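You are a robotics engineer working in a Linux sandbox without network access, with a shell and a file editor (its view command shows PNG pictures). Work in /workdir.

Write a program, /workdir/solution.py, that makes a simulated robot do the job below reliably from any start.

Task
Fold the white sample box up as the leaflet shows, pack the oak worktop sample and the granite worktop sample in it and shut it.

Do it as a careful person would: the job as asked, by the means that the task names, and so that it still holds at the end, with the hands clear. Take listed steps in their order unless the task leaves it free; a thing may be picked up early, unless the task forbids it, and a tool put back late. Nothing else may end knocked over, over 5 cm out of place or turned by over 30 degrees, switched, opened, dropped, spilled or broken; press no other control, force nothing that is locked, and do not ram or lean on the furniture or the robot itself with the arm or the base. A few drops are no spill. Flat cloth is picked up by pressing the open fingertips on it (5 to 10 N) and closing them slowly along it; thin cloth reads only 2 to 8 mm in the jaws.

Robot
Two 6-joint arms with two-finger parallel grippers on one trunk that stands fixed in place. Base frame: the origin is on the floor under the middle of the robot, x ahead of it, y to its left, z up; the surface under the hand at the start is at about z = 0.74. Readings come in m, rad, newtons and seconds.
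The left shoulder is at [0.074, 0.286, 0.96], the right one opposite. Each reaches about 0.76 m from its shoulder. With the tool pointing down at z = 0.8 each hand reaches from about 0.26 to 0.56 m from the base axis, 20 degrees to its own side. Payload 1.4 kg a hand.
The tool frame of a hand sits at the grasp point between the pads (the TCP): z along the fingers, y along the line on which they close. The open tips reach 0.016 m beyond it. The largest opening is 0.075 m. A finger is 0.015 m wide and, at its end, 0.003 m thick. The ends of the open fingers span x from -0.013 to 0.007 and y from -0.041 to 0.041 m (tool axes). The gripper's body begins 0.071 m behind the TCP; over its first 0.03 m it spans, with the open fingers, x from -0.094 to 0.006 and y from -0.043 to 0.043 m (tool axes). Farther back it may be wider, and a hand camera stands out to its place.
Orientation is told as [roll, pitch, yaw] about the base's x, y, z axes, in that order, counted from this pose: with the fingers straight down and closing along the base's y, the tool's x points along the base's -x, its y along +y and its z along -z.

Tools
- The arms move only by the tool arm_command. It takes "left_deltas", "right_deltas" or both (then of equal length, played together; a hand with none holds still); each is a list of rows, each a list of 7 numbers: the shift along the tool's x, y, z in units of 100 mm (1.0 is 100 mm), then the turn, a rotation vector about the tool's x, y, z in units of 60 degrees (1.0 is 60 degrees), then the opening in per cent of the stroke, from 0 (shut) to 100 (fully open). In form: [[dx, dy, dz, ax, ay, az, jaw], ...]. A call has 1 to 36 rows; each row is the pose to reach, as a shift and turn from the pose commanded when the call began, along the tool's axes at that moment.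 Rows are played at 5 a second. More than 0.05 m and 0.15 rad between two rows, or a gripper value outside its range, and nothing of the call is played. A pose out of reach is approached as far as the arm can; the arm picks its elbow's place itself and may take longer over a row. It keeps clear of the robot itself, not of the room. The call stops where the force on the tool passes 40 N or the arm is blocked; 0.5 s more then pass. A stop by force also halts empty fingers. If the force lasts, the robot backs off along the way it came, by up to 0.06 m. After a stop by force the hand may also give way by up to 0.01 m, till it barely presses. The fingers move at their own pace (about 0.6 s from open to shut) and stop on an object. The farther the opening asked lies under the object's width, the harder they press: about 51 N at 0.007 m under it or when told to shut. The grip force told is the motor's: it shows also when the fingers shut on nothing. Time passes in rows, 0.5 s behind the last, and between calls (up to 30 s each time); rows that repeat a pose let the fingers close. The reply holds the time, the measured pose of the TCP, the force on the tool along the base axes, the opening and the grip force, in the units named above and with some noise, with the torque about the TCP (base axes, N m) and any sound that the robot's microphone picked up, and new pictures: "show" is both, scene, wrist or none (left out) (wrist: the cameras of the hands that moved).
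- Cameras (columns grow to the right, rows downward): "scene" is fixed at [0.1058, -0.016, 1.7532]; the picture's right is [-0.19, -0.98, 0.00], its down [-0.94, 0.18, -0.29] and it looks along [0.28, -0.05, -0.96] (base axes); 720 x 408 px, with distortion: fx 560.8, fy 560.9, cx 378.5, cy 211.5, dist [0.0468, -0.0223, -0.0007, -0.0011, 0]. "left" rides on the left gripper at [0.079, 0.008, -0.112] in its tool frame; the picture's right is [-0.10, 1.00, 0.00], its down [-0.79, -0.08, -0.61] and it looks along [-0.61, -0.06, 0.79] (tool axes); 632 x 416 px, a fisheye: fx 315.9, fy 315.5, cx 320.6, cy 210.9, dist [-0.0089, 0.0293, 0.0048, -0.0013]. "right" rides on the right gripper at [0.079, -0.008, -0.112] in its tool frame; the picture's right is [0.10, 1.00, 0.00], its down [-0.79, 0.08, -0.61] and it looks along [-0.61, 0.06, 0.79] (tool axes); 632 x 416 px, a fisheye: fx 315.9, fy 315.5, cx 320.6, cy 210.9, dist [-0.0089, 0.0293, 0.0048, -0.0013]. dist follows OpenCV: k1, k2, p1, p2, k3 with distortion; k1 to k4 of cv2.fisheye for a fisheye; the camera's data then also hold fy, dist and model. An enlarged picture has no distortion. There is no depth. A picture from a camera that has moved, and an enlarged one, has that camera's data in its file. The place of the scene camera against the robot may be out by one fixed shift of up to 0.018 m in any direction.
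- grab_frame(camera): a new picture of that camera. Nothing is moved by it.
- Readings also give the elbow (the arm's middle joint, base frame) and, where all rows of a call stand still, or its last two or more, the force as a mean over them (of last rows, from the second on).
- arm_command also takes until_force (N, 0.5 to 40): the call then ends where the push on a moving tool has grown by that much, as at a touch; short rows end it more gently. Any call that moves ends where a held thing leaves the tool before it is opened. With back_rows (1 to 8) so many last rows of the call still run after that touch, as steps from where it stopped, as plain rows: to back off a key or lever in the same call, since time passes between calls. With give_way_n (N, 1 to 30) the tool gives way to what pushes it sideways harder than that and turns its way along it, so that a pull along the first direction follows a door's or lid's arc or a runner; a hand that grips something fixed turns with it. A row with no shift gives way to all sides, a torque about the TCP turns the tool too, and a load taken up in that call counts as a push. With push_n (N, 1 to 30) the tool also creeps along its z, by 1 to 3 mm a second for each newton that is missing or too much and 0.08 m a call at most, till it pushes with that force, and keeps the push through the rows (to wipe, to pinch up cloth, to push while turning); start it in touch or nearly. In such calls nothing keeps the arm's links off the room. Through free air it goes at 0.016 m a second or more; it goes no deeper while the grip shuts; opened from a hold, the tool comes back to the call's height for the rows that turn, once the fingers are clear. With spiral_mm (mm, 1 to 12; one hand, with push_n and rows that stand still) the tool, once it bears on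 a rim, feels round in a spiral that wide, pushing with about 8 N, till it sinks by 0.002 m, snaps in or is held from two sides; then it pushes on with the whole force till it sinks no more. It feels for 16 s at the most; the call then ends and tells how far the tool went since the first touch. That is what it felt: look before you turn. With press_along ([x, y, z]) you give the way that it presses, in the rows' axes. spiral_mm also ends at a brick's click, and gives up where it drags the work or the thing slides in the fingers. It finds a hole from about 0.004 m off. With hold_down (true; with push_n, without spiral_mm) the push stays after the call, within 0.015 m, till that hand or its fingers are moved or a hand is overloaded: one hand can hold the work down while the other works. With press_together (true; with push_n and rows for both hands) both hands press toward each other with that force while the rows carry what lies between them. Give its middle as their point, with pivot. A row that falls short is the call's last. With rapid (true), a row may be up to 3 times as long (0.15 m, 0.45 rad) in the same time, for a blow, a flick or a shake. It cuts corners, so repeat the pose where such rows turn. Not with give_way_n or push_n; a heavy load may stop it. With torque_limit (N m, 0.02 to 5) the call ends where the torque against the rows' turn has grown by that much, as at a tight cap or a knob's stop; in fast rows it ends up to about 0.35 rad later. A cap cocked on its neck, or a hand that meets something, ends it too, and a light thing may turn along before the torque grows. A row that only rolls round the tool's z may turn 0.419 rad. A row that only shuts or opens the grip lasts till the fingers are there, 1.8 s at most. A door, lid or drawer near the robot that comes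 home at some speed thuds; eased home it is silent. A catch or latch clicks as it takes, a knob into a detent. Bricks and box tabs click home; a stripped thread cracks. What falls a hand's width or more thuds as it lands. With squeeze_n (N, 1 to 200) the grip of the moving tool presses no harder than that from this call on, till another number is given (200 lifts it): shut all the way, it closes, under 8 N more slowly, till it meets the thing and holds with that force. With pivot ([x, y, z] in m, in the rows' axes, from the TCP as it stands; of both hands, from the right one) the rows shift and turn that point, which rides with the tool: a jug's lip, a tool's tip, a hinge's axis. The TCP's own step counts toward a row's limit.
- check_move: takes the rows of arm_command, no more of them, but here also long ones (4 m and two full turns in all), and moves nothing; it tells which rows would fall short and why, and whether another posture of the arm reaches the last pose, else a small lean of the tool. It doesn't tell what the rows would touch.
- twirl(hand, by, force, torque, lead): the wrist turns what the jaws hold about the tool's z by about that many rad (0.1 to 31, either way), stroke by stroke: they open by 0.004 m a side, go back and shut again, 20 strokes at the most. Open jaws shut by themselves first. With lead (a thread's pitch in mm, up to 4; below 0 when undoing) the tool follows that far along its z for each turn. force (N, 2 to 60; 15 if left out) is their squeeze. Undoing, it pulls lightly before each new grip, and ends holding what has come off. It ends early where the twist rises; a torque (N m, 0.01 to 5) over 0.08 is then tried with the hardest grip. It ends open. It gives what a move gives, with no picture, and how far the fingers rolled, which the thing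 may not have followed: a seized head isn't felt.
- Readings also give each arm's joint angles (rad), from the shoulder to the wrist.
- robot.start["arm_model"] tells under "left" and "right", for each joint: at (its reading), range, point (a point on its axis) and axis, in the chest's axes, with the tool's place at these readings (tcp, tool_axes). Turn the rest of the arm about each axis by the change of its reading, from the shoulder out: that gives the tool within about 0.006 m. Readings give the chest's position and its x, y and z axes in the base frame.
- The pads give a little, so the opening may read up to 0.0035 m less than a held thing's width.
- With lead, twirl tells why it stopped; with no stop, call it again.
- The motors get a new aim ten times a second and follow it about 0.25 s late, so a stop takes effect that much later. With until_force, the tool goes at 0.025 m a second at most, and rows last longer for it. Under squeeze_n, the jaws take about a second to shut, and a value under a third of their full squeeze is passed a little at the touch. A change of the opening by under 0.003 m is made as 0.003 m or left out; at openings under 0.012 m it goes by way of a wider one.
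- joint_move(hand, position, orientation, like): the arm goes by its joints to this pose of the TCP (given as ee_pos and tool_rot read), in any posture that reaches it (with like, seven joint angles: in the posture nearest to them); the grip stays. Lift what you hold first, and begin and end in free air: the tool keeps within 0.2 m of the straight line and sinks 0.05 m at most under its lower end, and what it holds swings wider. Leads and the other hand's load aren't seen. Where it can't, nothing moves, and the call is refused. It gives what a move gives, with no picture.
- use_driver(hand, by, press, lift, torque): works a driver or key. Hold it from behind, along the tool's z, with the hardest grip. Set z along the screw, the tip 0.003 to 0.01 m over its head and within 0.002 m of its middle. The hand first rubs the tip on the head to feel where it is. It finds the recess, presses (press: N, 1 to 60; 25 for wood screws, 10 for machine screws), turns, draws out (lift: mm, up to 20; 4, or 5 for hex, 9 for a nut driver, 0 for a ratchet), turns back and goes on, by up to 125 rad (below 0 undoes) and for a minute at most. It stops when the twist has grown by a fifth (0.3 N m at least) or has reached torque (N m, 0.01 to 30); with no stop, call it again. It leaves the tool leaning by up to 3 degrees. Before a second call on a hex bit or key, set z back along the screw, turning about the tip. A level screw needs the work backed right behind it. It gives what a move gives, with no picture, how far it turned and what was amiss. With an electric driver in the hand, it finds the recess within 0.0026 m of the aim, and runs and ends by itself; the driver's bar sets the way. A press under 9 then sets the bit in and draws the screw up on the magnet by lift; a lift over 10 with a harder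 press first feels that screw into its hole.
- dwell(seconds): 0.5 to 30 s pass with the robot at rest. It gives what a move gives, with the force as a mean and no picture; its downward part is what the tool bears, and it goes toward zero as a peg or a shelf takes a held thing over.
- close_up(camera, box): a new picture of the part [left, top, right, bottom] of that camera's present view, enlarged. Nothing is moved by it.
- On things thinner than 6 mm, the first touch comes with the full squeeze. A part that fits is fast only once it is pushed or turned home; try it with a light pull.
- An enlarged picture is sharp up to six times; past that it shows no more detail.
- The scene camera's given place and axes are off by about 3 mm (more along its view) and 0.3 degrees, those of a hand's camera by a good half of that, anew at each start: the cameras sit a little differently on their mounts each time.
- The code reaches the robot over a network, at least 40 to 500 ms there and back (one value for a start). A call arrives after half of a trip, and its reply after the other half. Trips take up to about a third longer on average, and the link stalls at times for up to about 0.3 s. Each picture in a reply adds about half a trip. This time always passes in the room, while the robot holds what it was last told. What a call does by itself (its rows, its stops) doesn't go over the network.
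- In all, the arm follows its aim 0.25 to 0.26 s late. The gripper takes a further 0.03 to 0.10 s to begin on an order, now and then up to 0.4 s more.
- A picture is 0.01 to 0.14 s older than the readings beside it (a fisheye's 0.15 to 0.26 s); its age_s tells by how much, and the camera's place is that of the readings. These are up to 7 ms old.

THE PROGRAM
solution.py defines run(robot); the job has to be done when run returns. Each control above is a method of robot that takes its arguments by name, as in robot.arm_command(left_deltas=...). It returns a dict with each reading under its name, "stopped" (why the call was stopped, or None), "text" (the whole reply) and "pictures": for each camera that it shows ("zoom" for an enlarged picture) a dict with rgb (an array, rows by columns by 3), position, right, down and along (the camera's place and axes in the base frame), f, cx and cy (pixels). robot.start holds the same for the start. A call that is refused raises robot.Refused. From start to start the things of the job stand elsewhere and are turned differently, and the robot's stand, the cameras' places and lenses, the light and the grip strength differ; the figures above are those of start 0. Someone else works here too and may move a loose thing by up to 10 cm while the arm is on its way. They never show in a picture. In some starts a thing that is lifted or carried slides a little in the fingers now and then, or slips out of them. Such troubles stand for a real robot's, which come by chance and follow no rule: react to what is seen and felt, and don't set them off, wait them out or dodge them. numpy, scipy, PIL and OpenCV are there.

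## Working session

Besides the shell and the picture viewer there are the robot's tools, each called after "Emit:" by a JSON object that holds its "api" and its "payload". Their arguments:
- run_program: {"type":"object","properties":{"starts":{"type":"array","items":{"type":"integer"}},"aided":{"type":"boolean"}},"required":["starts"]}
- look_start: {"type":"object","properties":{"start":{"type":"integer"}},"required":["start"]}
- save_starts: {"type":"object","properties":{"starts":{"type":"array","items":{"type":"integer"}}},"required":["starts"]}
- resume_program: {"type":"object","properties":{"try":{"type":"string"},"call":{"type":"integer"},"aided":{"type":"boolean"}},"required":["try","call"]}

Start 0 reads:
time_s: 0.0
left_ee_pos: [0.2682, 0.0501, 0.9541]
left_tool_rot: [-0.013, 0.0, -0.002]
left_force: [-0.4, 0.4, 0.5]
left_ft_torque: [0.03, 0.02, 0.02]
left_opening: 0.0751
left_grasp_force: 0.1
left_joint angles: [0.778, 0.312, 0.0, 1.566, 1.255, 1.562, 0.777]
left_elbow: [0.1317, 0.229, 1.2109]
right_ee_pos: [0.2889, -0.2697, 0.9845]
right_tool_rot: [0.01, -0.01, 0.0]
right_force: [0.1, -0.3, 0.6]
right_ft_torque: [-0.01, -0.01, 0.03]
right_opening: 0.0751
right_grasp_force: 0.1
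right_joint angles: [0.105, -0.002, 0.0, 1.808, 1.325, 1.562, 0.106]
right_elbow: [0.0789, -0.2979, 1.224]
chest position: [0.0001, 0.0, 0.96]
chest axes: [[1.0, 0.0, 0.0], [0.0, 1.0, 0.0], [0.0, 0.0, 1.0]]
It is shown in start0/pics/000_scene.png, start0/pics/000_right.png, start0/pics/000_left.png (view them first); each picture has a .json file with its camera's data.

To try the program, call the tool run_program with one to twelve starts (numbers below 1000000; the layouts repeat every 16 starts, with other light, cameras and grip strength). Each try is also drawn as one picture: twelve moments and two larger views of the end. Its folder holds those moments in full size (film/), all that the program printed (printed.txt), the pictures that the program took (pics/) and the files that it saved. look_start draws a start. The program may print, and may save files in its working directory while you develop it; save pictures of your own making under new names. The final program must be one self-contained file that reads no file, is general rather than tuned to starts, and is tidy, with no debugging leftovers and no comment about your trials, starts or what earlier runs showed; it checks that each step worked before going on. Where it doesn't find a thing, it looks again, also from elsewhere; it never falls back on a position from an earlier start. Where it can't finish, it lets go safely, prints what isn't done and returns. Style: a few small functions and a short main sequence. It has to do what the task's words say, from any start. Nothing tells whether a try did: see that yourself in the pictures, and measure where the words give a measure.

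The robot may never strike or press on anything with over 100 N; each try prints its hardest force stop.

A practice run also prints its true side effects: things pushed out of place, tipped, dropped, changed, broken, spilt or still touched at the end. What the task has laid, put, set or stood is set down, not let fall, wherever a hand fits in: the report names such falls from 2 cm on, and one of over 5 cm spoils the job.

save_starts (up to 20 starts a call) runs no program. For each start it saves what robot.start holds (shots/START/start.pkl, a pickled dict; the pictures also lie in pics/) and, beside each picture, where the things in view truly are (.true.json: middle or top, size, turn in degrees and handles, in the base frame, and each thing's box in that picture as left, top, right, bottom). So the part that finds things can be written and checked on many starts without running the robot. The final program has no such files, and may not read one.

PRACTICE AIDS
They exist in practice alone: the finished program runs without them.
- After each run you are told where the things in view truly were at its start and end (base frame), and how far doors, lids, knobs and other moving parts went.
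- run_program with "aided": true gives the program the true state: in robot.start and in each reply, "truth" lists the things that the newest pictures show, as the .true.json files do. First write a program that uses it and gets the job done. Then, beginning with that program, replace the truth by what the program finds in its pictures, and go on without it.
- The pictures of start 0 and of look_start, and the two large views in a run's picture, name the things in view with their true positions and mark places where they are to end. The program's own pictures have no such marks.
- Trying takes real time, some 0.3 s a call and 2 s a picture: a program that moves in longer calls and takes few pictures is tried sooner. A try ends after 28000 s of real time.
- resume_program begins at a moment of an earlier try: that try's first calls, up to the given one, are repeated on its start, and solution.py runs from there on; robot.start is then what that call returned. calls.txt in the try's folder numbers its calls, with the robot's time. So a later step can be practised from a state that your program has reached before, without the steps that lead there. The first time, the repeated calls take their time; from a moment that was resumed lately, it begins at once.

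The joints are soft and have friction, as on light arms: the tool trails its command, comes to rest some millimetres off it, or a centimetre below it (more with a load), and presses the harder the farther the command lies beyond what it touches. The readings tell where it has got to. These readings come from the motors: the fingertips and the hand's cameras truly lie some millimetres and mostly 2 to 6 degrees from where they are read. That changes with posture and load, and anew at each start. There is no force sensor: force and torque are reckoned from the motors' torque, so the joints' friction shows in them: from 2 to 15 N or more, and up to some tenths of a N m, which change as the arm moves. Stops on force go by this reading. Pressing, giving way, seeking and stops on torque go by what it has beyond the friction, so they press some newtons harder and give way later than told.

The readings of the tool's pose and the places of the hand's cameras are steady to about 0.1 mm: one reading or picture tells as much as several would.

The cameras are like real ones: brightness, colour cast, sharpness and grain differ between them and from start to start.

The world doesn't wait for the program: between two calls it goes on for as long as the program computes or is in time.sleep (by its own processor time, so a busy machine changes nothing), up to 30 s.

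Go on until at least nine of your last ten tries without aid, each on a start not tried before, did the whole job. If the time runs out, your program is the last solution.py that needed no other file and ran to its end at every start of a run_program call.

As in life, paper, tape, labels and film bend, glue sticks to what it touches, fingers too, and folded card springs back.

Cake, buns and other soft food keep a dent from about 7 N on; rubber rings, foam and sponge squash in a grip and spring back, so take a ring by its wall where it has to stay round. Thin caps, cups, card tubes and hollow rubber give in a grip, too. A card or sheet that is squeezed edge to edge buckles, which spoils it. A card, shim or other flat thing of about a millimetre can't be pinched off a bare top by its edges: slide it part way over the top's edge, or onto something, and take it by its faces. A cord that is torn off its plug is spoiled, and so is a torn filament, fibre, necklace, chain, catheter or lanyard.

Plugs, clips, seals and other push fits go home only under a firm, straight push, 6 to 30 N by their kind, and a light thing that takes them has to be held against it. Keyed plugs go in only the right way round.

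```bash
cd /workdir; ls -laR . | head -50; nproc; free -g; python3 -V
```

```text
.:
total 16
drwxr-xr-x  4 agent agent 4096 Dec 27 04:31 .
drwxr-xr-x 22 root  root  4096 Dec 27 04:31 ..
drwxr-xr-x  2 agent agent 4096 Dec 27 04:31 pics
drwxr-xr-x  3 agent agent 4096 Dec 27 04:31 start0

./pics:
total 8
drwxr-xr-x 2 agent agent 4096 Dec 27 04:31 .
drwxr-xr-x 4 agent agent 4096 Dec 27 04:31 ..

./start0:
total 12
drwxr-xr-x 3 agent agent 4096 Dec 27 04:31 .
drwxr-xr-x 4 agent agent 4096 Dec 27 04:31 ..
drwxr-xr-x 2 agent agent 4096 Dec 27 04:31 pics

./start0/pics:
total 1328
drwxr-xr-x 2 agent agent   4096 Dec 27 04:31 .
drwxr-xr-x 3 agent agent   4096 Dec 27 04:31 ..
-rw-r--r-- 1 agent agent    276 Jan  1  1970 000_left.json
-rw-r--r-- 1 agent agent 420803 Jan  1  1970 000_left.png
-rw-r--r-- 1 agent agent    274 Jan  1  1970 000_right.json
-rw-r--r-- 1 agent agent 401382 Jan  1  1970 000_right.png
-rw-r--r-- 1 agent agent    278 Jan  1  1970 000_scene.json
-rw-r--r-- 1 agent agent 512482 Jan  1  1970 000_scene.png
2
               total        used        free      shared  buff/cache   available
Mem:               3           0           3           0           0           3
Swap:              0           0           0
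Python 3.13.15
```

View /workdir/start0/pics/000_scene.png

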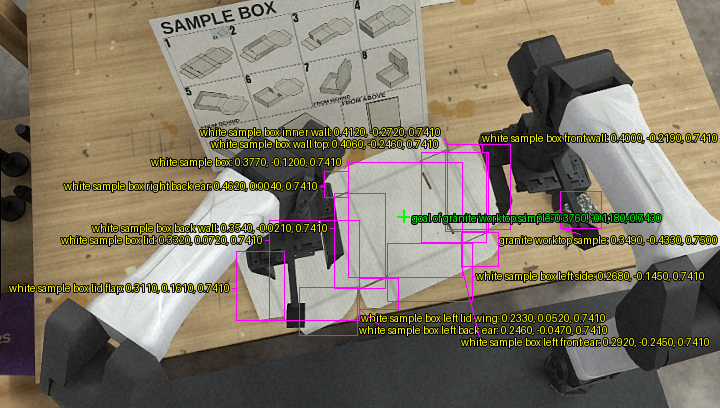

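View /workdir/start0/pics/000_right.png

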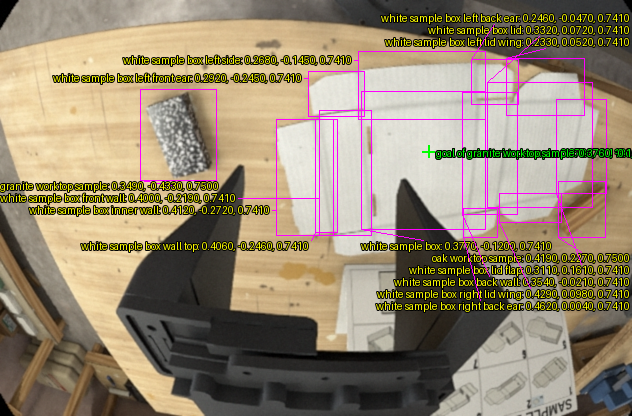

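View /workdir/start0/pics/000_left.png

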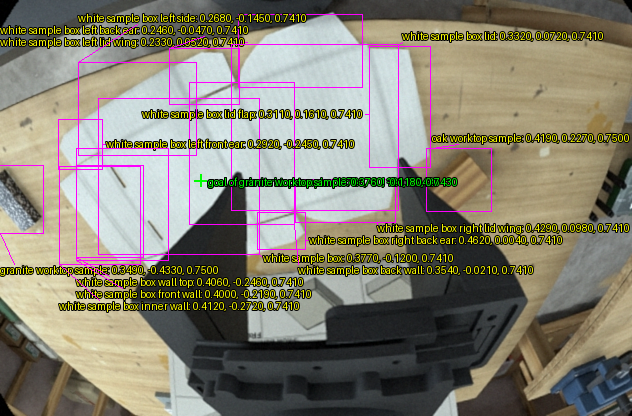

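Emit:
{"api": "save_starts", "payload": {"starts": [0,1,2,3,4,5,6,7,8,9,10,11,12,13,14,15]}}

```text
shots/0: start.pkl, pics/000_scene.true.json, pics/000_right.true.json, pics/000_left.true.json
shots/1: start.pkl, pics/000_scene.true.json, pics/000_right.true.json, pics/000_left.true.json
shots/2: start.pkl, pics/000_scene.true.json, pics/000_right.true.json, pics/000_left.true.json
shots/3: start.pkl, pics/000_scene.true.json, pics/000_right.true.json, pics/000_left.true.json
shots/4: start.pkl, pics/000_scene.true.json, pics/000_right.true.json, pics/000_left.true.json
shots/5: start.pkl, pics/000_scene.true.json, pics/000_right.true.json, pics/000_left.true.json
shots/6: start.pkl, pics/000_scene.true.json, pics/000_right.true.json, pics/000_left.true.json
shots/7: start.pkl, pics/000_scene.true.json, pics/000_right.true.json, pics/000_left.true.json
shots/8: start.pkl, pics/000_scene.true.json, pics/000_right.true.json, pics/000_left.true.json
shots/9: start.pkl, pics/000_scene.true.json, pics/000_right.true.json, pics/000_left.true.json
shots/10: start.pkl, pics/000_scene.true.json, pics/000_right.true.json, pics/000_left.true.json
shots/11: start.pkl, pics/000_scene.true.json, pics/000_right.true.json, pics/000_left.true.json
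shots/12: start.pkl, pics/000_scene.true.json, pics/000_right.true.json, pics/000_left.true.json
shots/13: start.pkl, pics/000_scene.true.json, pics/000_right.true.json, pics/000_left.true.json
shots/14: start.pkl, pics/000_scene.true.json, pics/000_right.true.json, pics/000_left.true.json
shots/15: start.pkl, pics/000_scene.true.json, pics/000_right.true.json, pics/000_left.true.json
```

```bash
cd /workdir; cat start0/pics/*.json; ls -R shots | head -30; pip list 2>/dev/null
```

```text
{"position": [0.1884, 0.059, 1.0656], "right": [0.0999, 0.9949, -0.0115], "down": [0.7871, -0.0718, 0.6127], "along": [0.6088, -0.0703, -0.7902], "f": 315.9, "cx": 320.6, "cy": 210.9, "fy": 315.5, "dist": [-0.0089, 0.0293, 0.0048, -0.0013], "model": "fisheye", "age_s": 0.227}{"position": [0.2075, -0.2789, 1.0952], "right": [-0.0967, 0.9953, 0.01], "down": [0.7808, 0.0696, 0.6208], "along": [0.6172, 0.0677, -0.7839], "f": 315.9, "cx": 320.6, "cy": 210.9, "fy": 315.5, "dist": [-0.0089, 0.0293, 0.0048, -0.0013], "model": "fisheye", "age_s": 0.221}{"position": [0.1058, -0.016, 1.7532], "right": [-0.1885, -0.9821, 0.0], "down": [-0.9411, 0.1807, -0.2858], "along": [0.2807, -0.0539, -0.9583], "f": 560.8, "cx": 378.5, "cy": 211.5, "fy": 560.9, "dist": [0.0468, -0.0223, -0.0007, -0.0011, 0], "model": "radial", "age_s": 0.06}shots:
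0
1
10
11
12
13
14
15
2
3
4
5
6
7
8
9

shots/0:
pics
start.pkl

shots/0/pics:
000_left.json
000_left.png
000_left.true.json
000_right.json
000_right.png
000_right.true.json
000_scene.json
```

```bash
cd /workdir; cat shots/0/pics/000_scene.true.json; echo; python3 -c "
import pickle
s=pickle.load(open('shots/0/start.pkl','rb'))
for k,v in s.items():
    if k=='pictures':
        for c,p in v.items(): print(c,{a:(b if a!='rgb' else b.shape) for a,b in p.items()})
    else: print(k,':',v)
"; python3 -c "
import numpy,scipy,cv2,PIL;print(numpy.__version__,scipy.__version__,cv2.__version__,PIL.__version__)
import importlib
for m in ['matplotlib','mujoco','sklearn','skimage','torch','numba']:
    try: importlib.import_module(m); print(m,'ok')
    except Exception as e: print(m,'no')
"
```

```text
{"time_s": 0.0, "things": [{"name": "white sample box", "centre": [0.377, -0.12, 0.741], "size": [0.173, 0.153, 0.003], "yaw": 13.0, "tilt": 0, "foot_top_z": [0.74, 0.743], "box": [348, 162, 462, 277]}, {"name": "oak worktop sample", "centre": [0.419, 0.227, 0.75], "size": [0.1, 0.052, 0.02], "yaw": -45.0, "tilt": 0, "foot_top_z": [0.74, 0.76]}, {"name": "white sample box inside", "top": [0.376, -0.118, 0.743], "size": [0.146, 0.116], "yaw": 13.0}, {"name": "granite worktop sample", "centre": [0.349, -0.433, 0.75], "size": [0.1, 0.052, 0.02], "yaw": 15.0, "tilt": 0, "foot_top_z": [0.74, 0.76], "box": [560, 191, 601, 228]}, {"name": "white sample box left lid wing", "centre": [0.233, 0.052, 0.741], "handles": [[0.216, 0.06, 0.741]], "moves": "turns", "axis": [-0.23, 0.97, 0.0], "pivot": [0.252, 0.054, 0.741], "now": 0.0, "shut_open": [90.0, 0.0], "box": [299, 287, 357, 335]}, {"name": "white sample box lid", "centre": [0.332, 0.072, 0.741], "moves": "turns", "axis": [0.97, 0.23, 0.0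], "pivot": [0.348, 0.002, 0.741], "now": 0.0, "shut_open": [90.0, 0.0], "box": [269, 220, 359, 320]}, {"name": "white sample box lid flap", "centre": [0.311, 0.161, 0.741], "handles": [[0.308, 0.174, 0.741]], "moves": "turns", "axis": [0.97, 0.23, 0.0], "pivot": [0.315, 0.142, 0.741], "now": 0.0, "shut_open": [90.0, 0.0], "box": [236, 251, 284, 320]}, {"name": "white sample box left back ear", "centre": [0.246, -0.047, 0.741], "handles": [[0.25, -0.025, 0.741]], "moves": "turns", "axis": [0.97, 0.23, 0.0], "pivot": [0.251, -0.074, 0.741], "now": 0.0, "shut_open": [90.0, 0.0], "box": [359, 278, 398, 309]}, {"name": "white sample box back wall", "centre": [0.354, -0.021, 0.741], "moves": "turns", "axis": [0.97, 0.23, 0.0], "pivot": [0.359, -0.045, 0.741], "now": -0.0, "shut_open": [90.0, 0.0], "box": [334, 193, 385, 288]}, {"name": "white sample box left front ear", "centre": [0.292, -0.245, 0.741], "handles": [[0.307, -0.265, 0.741]], "moves": "turns", "axis": [-0.97, -0.23, 0.0], "pivot": [0.285, -0.217, 0.741], "now": -0.0, "shut_open": [90.0, 0.0], "box": [461, 232, 498, 266]}, {"name": "white sample box right lid wing", "centre": [0.429, 0.098, 0.741], "handles": [[0.44, 0.112, 0.741]], "moves": "turns", "axis": [0.23, -0.97, 0.0], "pivot": [0.412, 0.091, 0.741], "now": 0.0, "shut_open": [90.0, 0.0]}, {"name": "white sample box wall top", "centre": [0.406, -0.246, 0.741], "moves": "turns", "axis": [-0.97, -0.23, 0.0], "pivot": [0.405, -0.242, 0.741], "now": -0.0, "shut_open": [90.0, 0.0], "box": [445, 152, 488, 231]}, {"name": "white sample box front wall", "centre": [0.4, -0.219, 0.741], "moves": "turns", "axis": [-0.97, -0.23, 0.0], "pivot": [0.394, -0.194, 0.741], "now": -0.0, "shut_open": [90.0, 0.0], "box": [421, 152, 486, 242]}, {"name": "white sample box inner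 wall", "centre": [0.412, -0.272, 0.741], "handles": [[0.416, -0.288, 0.741]], "moves": "turns", "axis": [-0.97, -0.23, 0.0], "pivot": [0.407, -0.249, 0.741], "now": 0.0, "shut_open": [90.0, 0.0], "box": [447, 144, 510, 229]}, {"name": "white sample box left side", "centre": [0.268, -0.145, 0.741], "moves": "turns", "axis": [-0.23, 0.97, 0.0], "pivot": [0.293, -0.14, 0.741], "now": 0.0, "shut_open": [90.0, 0.0], "box": [387, 243, 472, 301]}, {"name": "white sample box right back ear", "centre": [0.462, 0.004, 0.741], "handles": [[0.453, 0.023, 0.741]], "moves": "turns", "axis": [0.97, 0.23, 0.0], "pivot": [0.469, -0.023, 0.741], "now": 0.0, "shut_open": [90.0, 0.0], "box": [324, 171, 348, 197]}]}
stopped : None
text : time_s: 0.0
left_ee_pos: [0.2682, 0.0501, 0.9541]
left_tool_rot: [-0.013, 0.0, -0.002]
left_force: [-0.4, 0.4, 0.5]
left_ft_torque: [0.03, 0.02, 0.02]
left_opening: 0.0751
left_grasp_force: 0.1
left_joint angles: [0.778, 0.312, 0.0, 1.566, 1.255, 1.562, 0.777]
left_elbow: [0.1317, 0.229, 1.2109]
right_ee_pos: [0.2889, -0.2697, 0.9845]
right_tool_rot: [0.01, -0.01, 0.0]
right_force: [0.1, -0.3, 0.6]
right_ft_torque: [-0.01, -0.01, 0.03]
right_opening: 0.0751
right_grasp_force: 0.1
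right_joint angles: [0.105, -0.002, 0.0, 1.808, 1.325, 1.562, 0.106]
right_elbow: [0.0789, -0.2979, 1.224]
chest position: [0.0001, 0.0, 0.96]
chest axes: [[1.0, 0.0, 0.0], [0.0, 1.0, 0.0], [0.0, 0.0, 1.0]]
time_s : 0.0
left_ee_pos : [0.2682, 0.0501, 0.9541]
left_tool_rot : [-0.013, 0.0, -0.002]
left_force : [-0.4, 0.4, 0.5]
left_ft_torque : [0.03, 0.02, 0.02]
left_opening : 0.0751
left_grasp_force : 0.1
left_joint angles : [0.778, 0.312, 0.0, 1.566, 1.255, 1.562, 0.777]
left_elbow : [0.1317, 0.229, 1.2109]
right_ee_pos : [0.2889, -0.2697, 0.9845]
right_tool_rot : [0.01, -0.01, 0.0]
right_force : [0.1, -0.3, 0.6]
right_ft_torque : [-0.01, -0.01, 0.03]
right_opening : 0.0751
right_grasp_force : 0.1
right_joint angles : [0.105, -0.002, 0.0, 1.808, 1.325, 1.562, 0.106]
right_elbow : [0.0789, -0.2979, 1.224]
chest position : [0.0001, 0.0, 0.96]
chest axes : [[1.0, 0.0, 0.0], [0.0, 1.0, 0.0], [0.0, 0.0, 1.0]]
scene {'position': array([ 0.1058, -0.016 ,  1.7532]), 'right': array([-0.1885, -0.9821,  0.    ]), 'down': array([-0.9411,  0.1807, -0.2858]), 'along': array([ 0.2807, -0.0539, -0.9583]), 'f': 560.8, 'cx': 378.5, 'cy': 211.5, 'fy': 560.9, 'dist': array([ 0.0468, -0.0223, -0.0007, -0.0011,  0.    ]), 'model': 'radial', 'age_s': 0.06, 'rgb': (408, 720, 3)}
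right {'position': array([ 0.2075, -0.2789,  1.0952]), 'right': array([-0.0967,  0.9953,  0.01  ]), 'down': array([0.7808, 0.0696, 0.6208]), 'along': array([ 0.6172,  0.0677, -0.7839]), 'f': 315.9, 'cx': 320.6, 'cy': 210.9, 'fy': 315.5, 'dist': array([-0.0089,  0.0293,  0.0048, -0.0013]), 'model': 'fisheye', 'age_s': 0.221, 'rgb': (416, 632, 3)}
left {'position': array([0.1884, 0.059 , 1.0656]), 'right': array([ 0.0999,  0.9949, -0.0115]), 'down': array([ 0.7871, -0.0718,  0.6127]), 'along': array([ 0.6088, -0.0703, -0.7902]), 'f': 315.9, 'cx': 320.6, 'cy': 210.9, 'fy': 315.5, 'dist': array([-0.0089,  0.0293,  0.0048, -0.0013]), 'model': 'fisheye', 'age_s': 0.227, 'rgb': (416, 632, 3)}
arm_model : {'left': {'at': [0.77772, 0.31259, 0.0, 1.56521, 1.25454, 1.56224, 0.77632], 'range': [[-2.58309, 3.01942], [-1.53589, 2.05949], [0.0, 0.0], [0.03491, 3.05433], [-1.53589, 1.53589], [0.03491, 3.10669], [-2.05949, 2.05949]], 'point': [[0.06, 0.3, -0.0409], [0.0742, 0.2859, 0.0], [0.0742, 0.2859, 0.0], [0.1321, 0.229, 0.2512], [0.3114, 0.0524, 0.2344], [0.3401, 0.0242, 0.1607], [0.3119, 0.0515, 0.1251]], 'axis': [[0.0, 0.0, -1.0], [0.7016, 0.7125, 0.0], [0.0, 0.0, 0.0], [0.7016, 0.7125, 0.0], [0.7016, 0.7125, 0.0], [0.7125, -0.7016, 0.0093], [-0.0006, 0.0126, 0.9999]], 'slides': [False, False, False, False, False, False, False], 'tcp': [0.268, 0.0499, -0.0059], 'tool_axes': [[-1.0, 0.0014, -0.0006], [0.0014, 0.9999, -0.0126], [0.0006, -0.0126, -0.9999]]}, 'right': {'at': [0.10542, -0.00262, 0.0, 1.80799, 1.32401, 1.56207, 0.10577], 'range': [[-2.58309, 3.01942], [-1.53589, 2.05949], [0.0, 0.0], [0.03491, 3.05433], [-1.53589, 1.53589], [0.03491, 3.10669], [-2.05949, 2.05949]], 'point': [[0.06, -0.3, -0.0409], [0.0799, -0.2979, 0.0], [0.0799, -0.2979, 0.0], [0.0792, -0.2979, 0.264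], [0.33, -0.2714, 0.2654], [0.3702, -0.2672, 0.1919], [0.3313, -0.271, 0.1561]], 'axis': [[0.0, 0.0, 1.0], [-0.1053, 0.9944, 0.0], [0.0, 0.0, 0.0], [-0.1053, 0.9944, 0.0], [-0.1053, 0.9944, 0.0], [-0.9944, -0.1053, -0.0122], [0.0112, 0.0099, -0.9999]], 'slides': [False, False, False, False, False, False, False], 'tcp': [0.2888, -0.2697, 0.0246], 'tool_axes': [[-0.9999, 0.0002, -0.0112], [0.0001, 1.0, 0.0099], [0.0112, 0.0099, -0.9999]]}}
2.3.5 1.16.1 4.12.0 12.3.0
matplotlib no
mujoco ok
sklearn no
skimage no
torch no
numba no
```

View /workdir/shots/0/pics/000_scene.png

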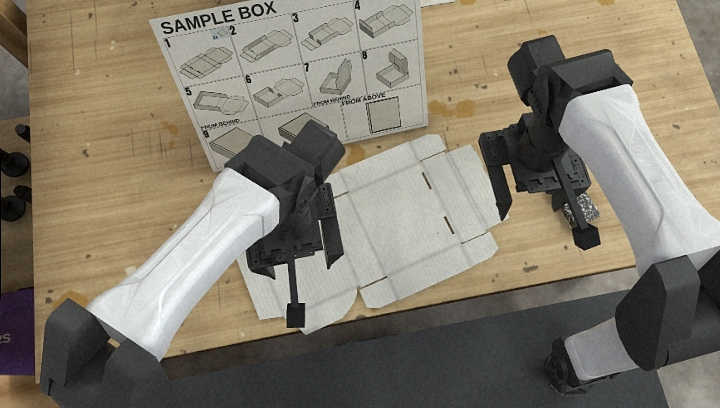

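```bash
cd /workdir; python3 -c "
import json,glob,pickle,numpy as np,cv2
ims=[]
for s in range(16):
    T={}
    for c in ['scene','left','right']:
        for t in json.load(open(f'shots/{s}/pics/000_{c}.true.json'))['things']: T[t['name']]=t
    st=pickle.load(open(f'shots/{s}/start.pkl','rb'))
    print(s,[ (n.split()[0]+n.split()[-1],T[n].get('centre',T[n].get('top')),T[n]['size'],T[n]['yaw']) for n in ['white sample box','white sample box inside','oak worktop sample','granite worktop sample'] if n in T], T['white sample box lid']['centre'] if 'white sample box lid' in T else None)
    print('    ',st['left_ee_pos'],st['right_ee_pos'],st['chest position'],st['pictures']['scene']['position'], [n for n in T if 'white' not in n])
    ims.append(cv2.imread(f'shots/{s}/pics/000_scene.png'))
for k in range(2):
    cv2.imwrite(f'/tmp/m{k}.png',np.vstack([np.hstack(ims[k*8+2*i:k*8+2*i+2]) for i in range(4)]))
"
```

```text
0 [('whitebox', [0.377, -0.12, 0.741], [0.173, 0.153, 0.003], 13.0), ('whiteinside', [0.376, -0.118, 0.743], [0.146, 0.116], 13.0), ('oaksample', [0.419, 0.227, 0.75], [0.1, 0.052, 0.02], -45.0), ('granitesample', [0.349, -0.433, 0.75], [0.1, 0.052, 0.02], 15.0)] [0.332, 0.072, 0.741]
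     [0.2682, 0.0501, 0.9541] [0.2889, -0.2697, 0.9845] [0.0001, 0.0, 0.96] [ 0.1058 -0.016   1.7532] ['oak worktop sample', 'granite worktop sample']
1 [('whitebox', [0.524, 0.003, 0.741], [0.173, 0.153, 0.003], 29.0), ('whiteinside', [0.523, 0.004, 0.743], [0.146, 0.116], 29.0), ('oaksample', [0.46, 0.45, 0.75], [0.1, 0.052, 0.02], 71.0), ('granitesample', [0.559, -0.318, 0.75], [0.1, 0.052, 0.02], 174.0)] [0.429, 0.176, 0.741]
     [0.3476, 0.1875, 0.9522] [0.3077, -0.126, 0.9523] [-0.0001, 0.0001, 0.96] [0.0954 0.2914 2.0774] ['oak worktop sample', 'granite worktop sample']
2 [('whitebox', [0.482, 0.075, 0.741], [0.173, 0.153, 0.003], 16.0), ('whiteinside', [0.482, 0.077, 0.743], [0.146, 0.116], 16.0), ('oaksample', [0.487, 0.423, 0.75], [0.1, 0.052, 0.02], 6.0), ('granitesample', [0.509, -0.257, 0.75], [0.1, 0.052, 0.02], 95.0)] [0.426, 0.265, 0.741]
     [0.3447, 0.1923, 0.9526] [0.2868, -0.4279, 0.9956] [0.0001, -0.0001, 0.9598] [0.1092 0.1946 2.1205] ['oak worktop sample', 'granite worktop sample']
3 [('whitebox', [0.449, -0.16, 0.741], [0.173, 0.153, 0.003], -8.0), ('whiteinside', [0.45, -0.159, 0.743], [0.146, 0.116], -8.0), ('oaksample', [0.5, 0.295, 0.75], [0.1, 0.052, 0.02], 128.0), ('granitesample', [0.479, -0.438, 0.75], [0.1, 0.052, 0.02], 162.0)] None
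     [0.2942, 0.4091, 0.9509] [0.2189, -0.5102, 0.9754] [0.0, 0.0, 0.9601] [ 0.0481 -0.0139  1.7695] ['oak worktop sample', 'granite worktop sample', 'short pine block']
4 [('whitebox', [0.323, -0.006, 0.741], [0.173, 0.153, 0.003], 24.0), ('whiteinside', [0.323, -0.004, 0.743], [0.146, 0.116], 24.0), ('oaksample', [0.346, 0.401, 0.75], [0.1, 0.052, 0.02], -22.0), ('granitesample', [0.312, -0.41, 0.75], [0.1, 0.052, 0.02], 91.0)] [0.242, 0.174, 0.741]
     [0.3299, 0.5193, 0.9537] [0.3234, -0.5266, 0.9544] [0.0001, -0.0001, 0.96] [0.0631 0.0847 1.8324] ['oak worktop sample', 'granite worktop sample', 'short pine block', 'caliper slider']
5 [('whitebox', [0.37, -0.143, 0.741], [0.173, 0.153, 0.003], -14.0), ('whiteinside', [0.371, -0.142, 0.743], [0.146, 0.116], -14.0), ('oaksample', [0.457, 0.229, 0.75], [0.1, 0.052, 0.02], -11.0), ('granitesample', [0.442, -0.452, 0.75], [0.1, 0.052, 0.02], 22.0)] None
     [0.3022, 0.3975, 0.9492] [0.3622, -0.3263, 0.952] [0.0, 0.0001, 0.9598] [0.0069 0.0694 1.7498] ['oak worktop sample', 'granite worktop sample', 'short pine block', 'leaflet']
6 [('whitebox', [0.435, -0.169, 0.741], [0.173, 0.153, 0.003], -9.0), ('whiteinside', [0.435, -0.167, 0.743], [0.146, 0.116], -9.0), ('oaksample', [0.495, 0.31, 0.75], [0.1, 0.052, 0.02], -86.0), ('granitesample', [0.557, -0.493, 0.75], [0.1, 0.052, 0.02], 20.0)] None
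     [0.3006, 0.4011, 1.0053] [0.2102, -0.5199, 1.0235] [0.0, -0.0001, 0.96] [ 0.174  -0.0158  1.8222] ['oak worktop sample', 'granite worktop sample', 'short pine block']
7 [('whitebox', [0.421, -0.129, 0.741], [0.173, 0.153, 0.003], 17.0), ('whiteinside', [0.42, -0.128, 0.743], [0.146, 0.116], 17.0), ('oaksample', [0.48, 0.339, 0.75], [0.1, 0.052, 0.02], 66.0), ('granitesample', [0.406, -0.371, 0.75], [0.1, 0.052, 0.02], 137.0)] [0.363, 0.059, 0.741]
     [0.286, 0.4271, 0.9807] [0.2869, -0.5666, 0.9541] [0.0002, 0.0001, 0.9599] [0.0678 0.4122 1.6567] ['oak worktop sample', 'granite worktop sample', 'short pine block']
8 [('whitebox', [0.435, -0.031, 0.741], [0.173, 0.153, 0.003], 4.0), ('whiteinside', [0.435, -0.03, 0.743], [0.146, 0.116], 4.0), ('oaksample', [0.518, 0.355, 0.75], [0.1, 0.052, 0.02], 154.0), ('granitesample', [0.533, -0.407, 0.75], [0.1, 0.052, 0.02], 36.0)] [0.421, 0.165, 0.741]
     [0.3576, 0.1692, 0.9536] [0.339, -0.2014, 0.9528] [-0.0, -0.0, 0.96] [-0.1064 -0.052   2.0932] ['oak worktop sample', 'granite worktop sample']
9 [('whitebox', [0.452, -0.148, 0.741], [0.173, 0.153, 0.003], -2.0), ('whiteinside', [0.452, -0.147, 0.743], [0.146, 0.116], -2.0), ('oaksample', [0.483, 0.27, 0.75], [0.1, 0.052, 0.02], 48.0), ('granitesample', [0.45, -0.548, 0.75], [0.1, 0.052, 0.02], -160.0)] None
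     [0.3035, 0.3968, 0.9806] [0.2912, -0.264, 0.9822] [-0.0002, 0.0002, 0.9601] [ 0.2226 -0.0723  1.8618] ['oak worktop sample', 'granite worktop sample', 'short pine block']
10 [('whitebox', [0.489, -0.177, 0.741], [0.173, 0.153, 0.003], -5.0), ('whiteinside', [0.489, -0.175, 0.743], [0.146, 0.116], -5.0), ('oaksample', [0.524, 0.298, 0.75], [0.1, 0.052, 0.02], -67.0), ('granitesample', [0.505, -0.484, 0.75], [0.1, 0.052, 0.02], 158.0)] None
     [0.3007, 0.4023, 0.9826] [0.2567, -0.5923, 0.9534] [-0.0001, 0.0001, 0.96] [ 0.1439 -0.3166  1.8078] ['oak worktop sample', 'granite worktop sample', 'short pine block']
11 [('whitebox', [0.485, -0.135, 0.741], [0.173, 0.153, 0.003], -10.0), ('whiteinside', [0.485, -0.133, 0.743], [0.146, 0.116], -10.0), ('oaksample', [0.39, 0.338, 0.75], [0.1, 0.052, 0.02], 11.0), ('granitesample', [0.592, -0.363, 0.75], [0.1, 0.052, 0.02], -169.0)] None
     [0.3599, 0.4739, 0.9519] [0.2306, -0.4944, 0.9747] [-0.0001, 0.0001, 0.96] [-0.4113 -1.2156  1.8153] ['oak worktop sample', 'granite worktop sample', 'short pine block']
12 [('whitebox', [0.372, -0.007, 0.741], [0.173, 0.153, 0.003], 157.0), ('whiteinside', [0.371, -0.009, 0.743], [0.146, 0.116], 157.0), ('oaksample', [0.372, 0.215, 0.75], [0.1, 0.052, 0.02], -11.0), ('granitesample', [0.293, -0.443, 0.75], [0.1, 0.052, 0.02], 84.0)] [0.296, -0.19, 0.741]
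     [0.3247, 0.0769, 0.9562] [0.3321, -0.2134, 0.9532] [-0.0, 0.0, 0.9599] [ 0.0972 -0.1457  1.7464] ['oak worktop sample', 'granite worktop sample']
13 [('whitebox', [0.334, -0.074, 0.741], [0.173, 0.153, 0.003], 2.0), ('whiteinside', [0.334, -0.072, 0.743], [0.146, 0.116], 2.0), ('oaksample', [0.442, 0.379, 0.75], [0.1, 0.052, 0.02], 140.0), ('granitesample', [0.476, -0.39, 0.75], [0.1, 0.052, 0.02], 40.0)] [0.326, 0.123, 0.741]
     [0.3125, 0.115, 0.9524] [0.243, -0.4874, 0.9813] [0.0001, 0.0001, 0.9601] [0.0663 0.0679 1.8258] ['oak worktop sample', 'granite worktop sample']
14 [('whitebox', [0.458, 0.014, 0.741], [0.173, 0.153, 0.003], 32.0), ('whiteinside', [0.457, 0.016, 0.743], [0.146, 0.116], 32.0), ('oaksample', [0.394, 0.396, 0.75], [0.1, 0.052, 0.02], 167.0), ('granitesample', [0.455, -0.303, 0.75], [0.1, 0.052, 0.02], -41.0)] [0.354, 0.182, 0.741]
     [0.3078, 0.1274, 0.9523] [0.3074, -0.1317, 0.9522] [-0.0, -0.0001, 0.9602] [0.0674 0.0844 1.7311] ['oak worktop sample', 'granite worktop sample']
15 [('whitebox', [0.437, -0.079, 0.741], [0.173, 0.153, 0.003], 35.0), ('whiteinside', [0.436, -0.077, 0.743], [0.146, 0.116], 35.0), ('oaksample', [0.639, 0.2, 0.75], [0.1, 0.052, 0.02], 90.0), ('granitesample', [0.379, -0.385, 0.75], [0.1, 0.052, 0.02], -175.0)] [0.325, 0.083, 0.741]
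     [0.3607, 0.4722, 0.9524] [0.2842, -0.1754, 1.0102] [-0.0, 0.0001, 0.9602] [0.056  0.0658 1.7847] ['oak worktop sample', 'granite worktop sample', 'short pine block']
```

View /tmp/m0.png

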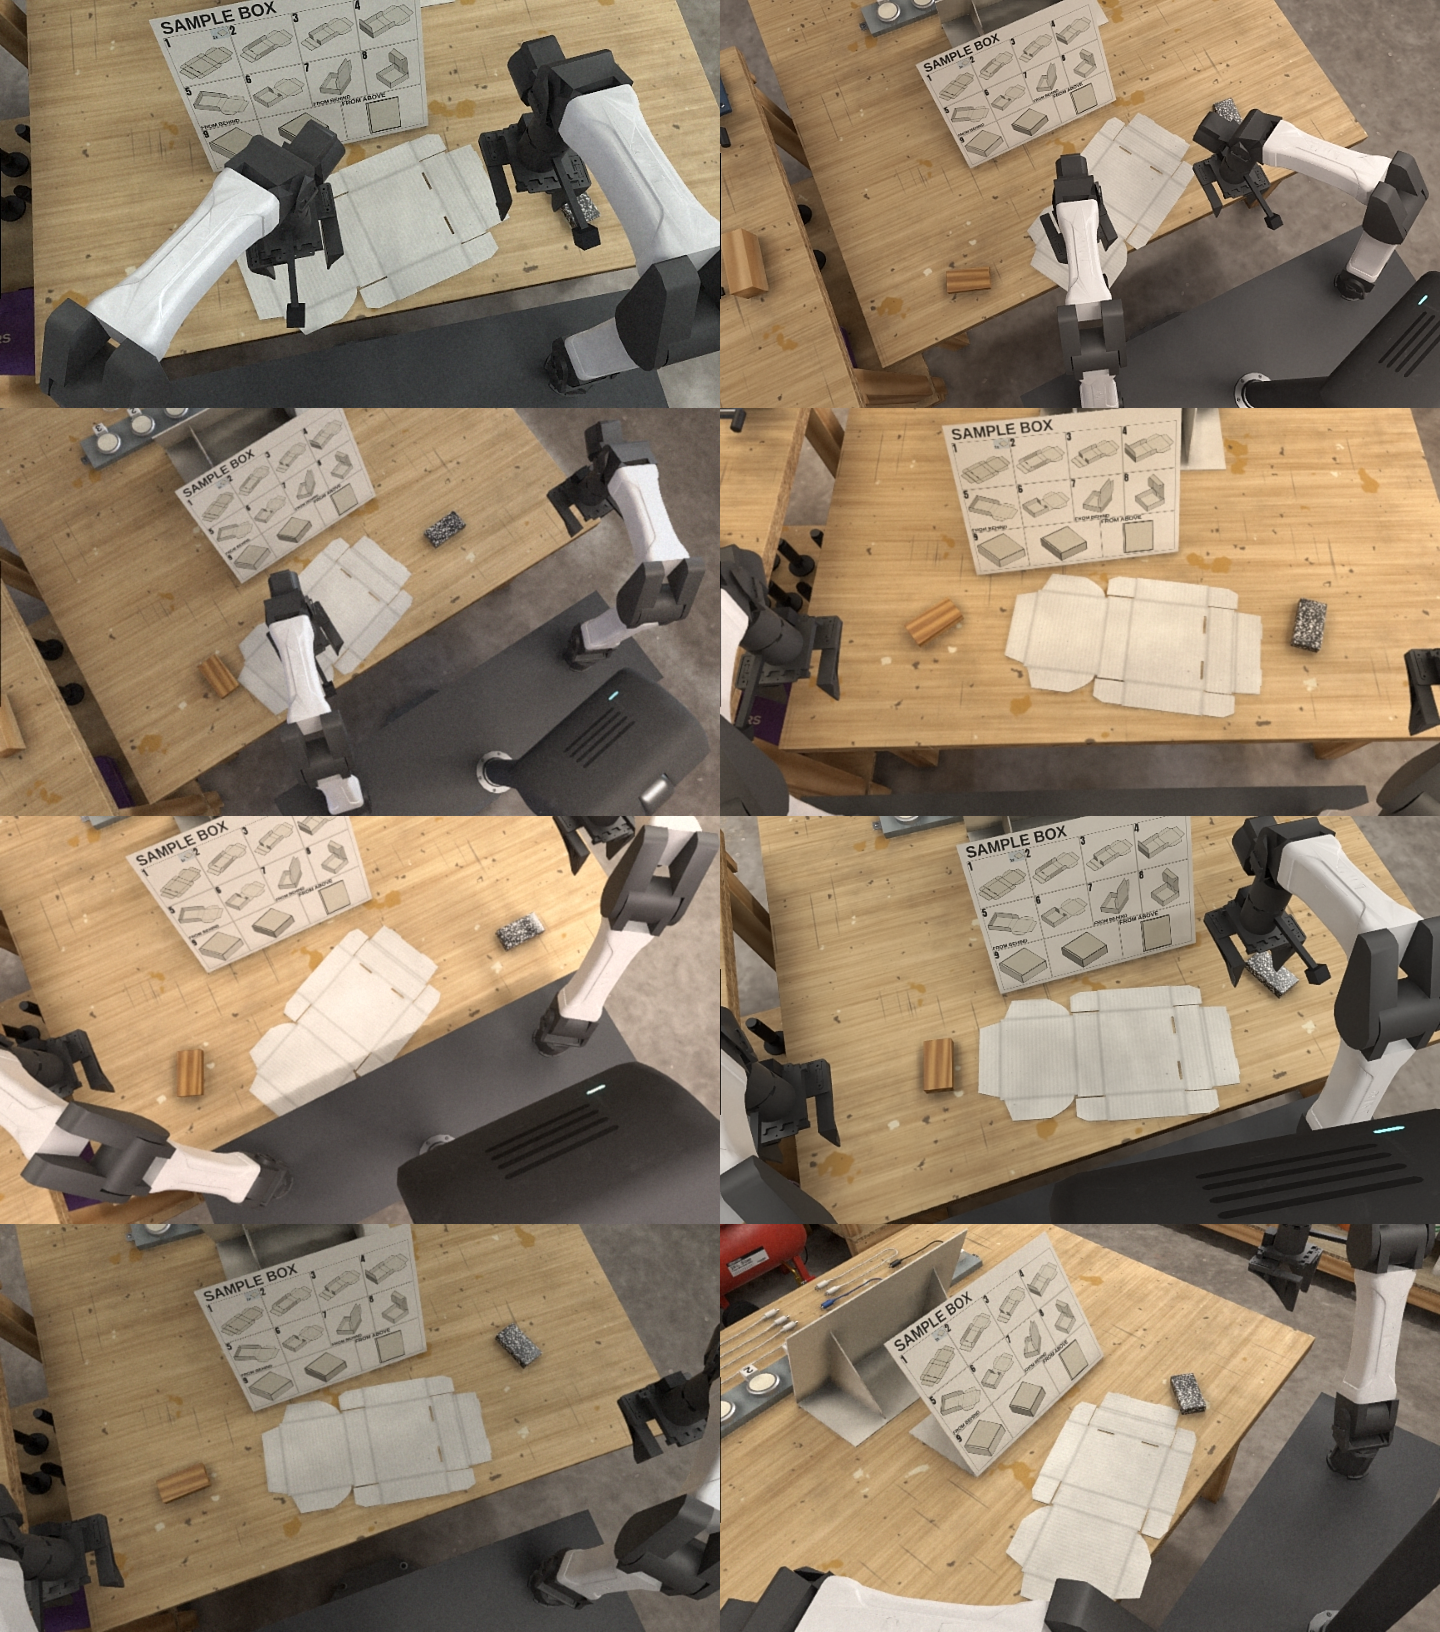

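View /tmp/m1.png

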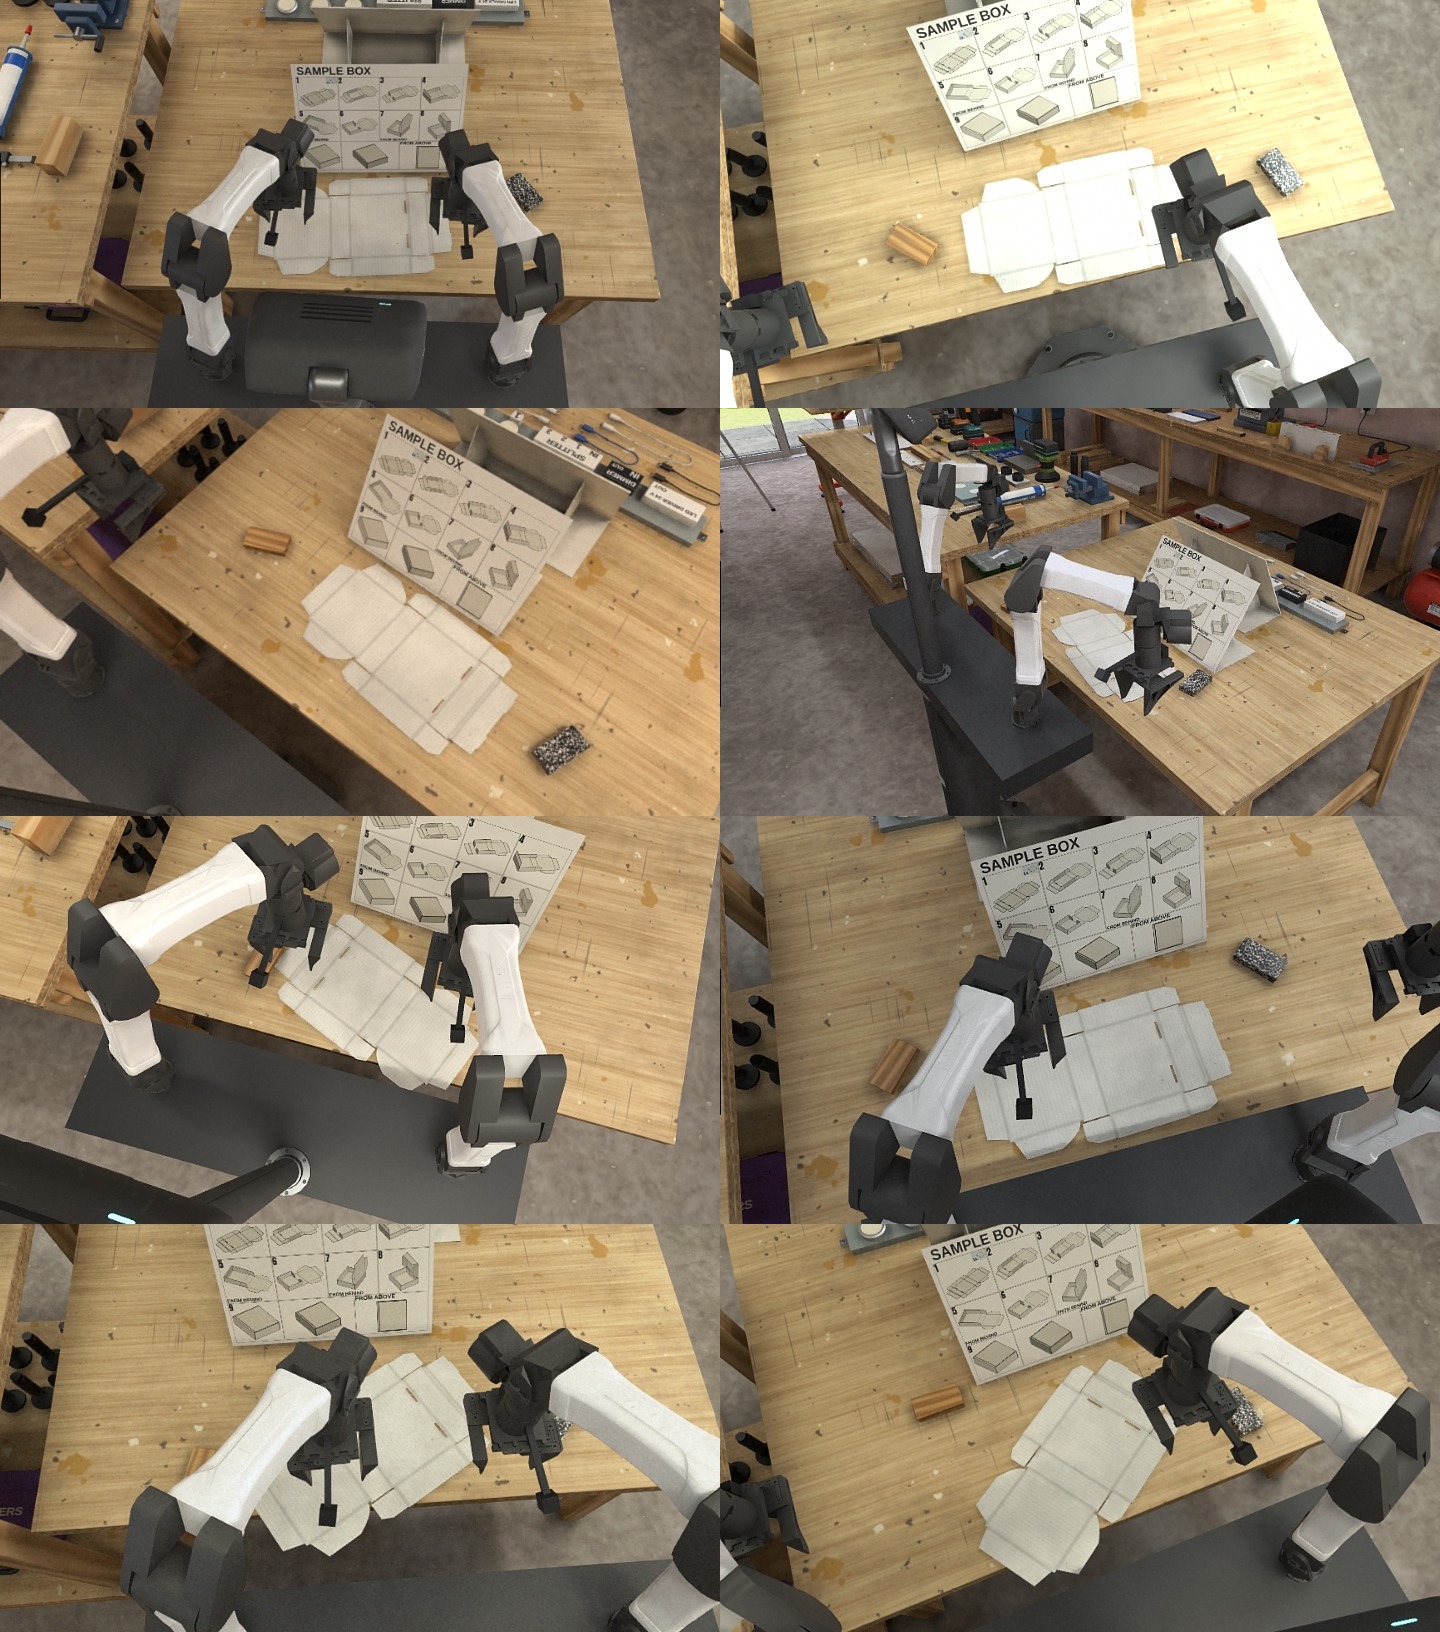

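```bash
cd /workdir; cat > solution.py <<'E'
import cv2, numpy as np
def run(robot):
    def cu(name, box):
        r = robot.close_up(camera="scene", box=box)
        p = r["pictures"]["zoom"]
        print(name, {k:(v if k!='rgb' else v.shape) for k,v in p.items()}, r['text'][:300])
    cu("all",[220,0,470,170])
    cu("a",[225,20,345,100])
    cu("b",[345,10,465,90])
    cu("c",[230,65,350,145])
    cu("d",[345,55,465,135])
    cu("e",[240,100,360,175])
    cu("f",[345,90,465,170])
    cu("blank",[275,155,555,320])
    cu("blankL",[275,155,420,320])
    cu("blankR",[420,155,555,320])
E
```

```text
(no output)
```

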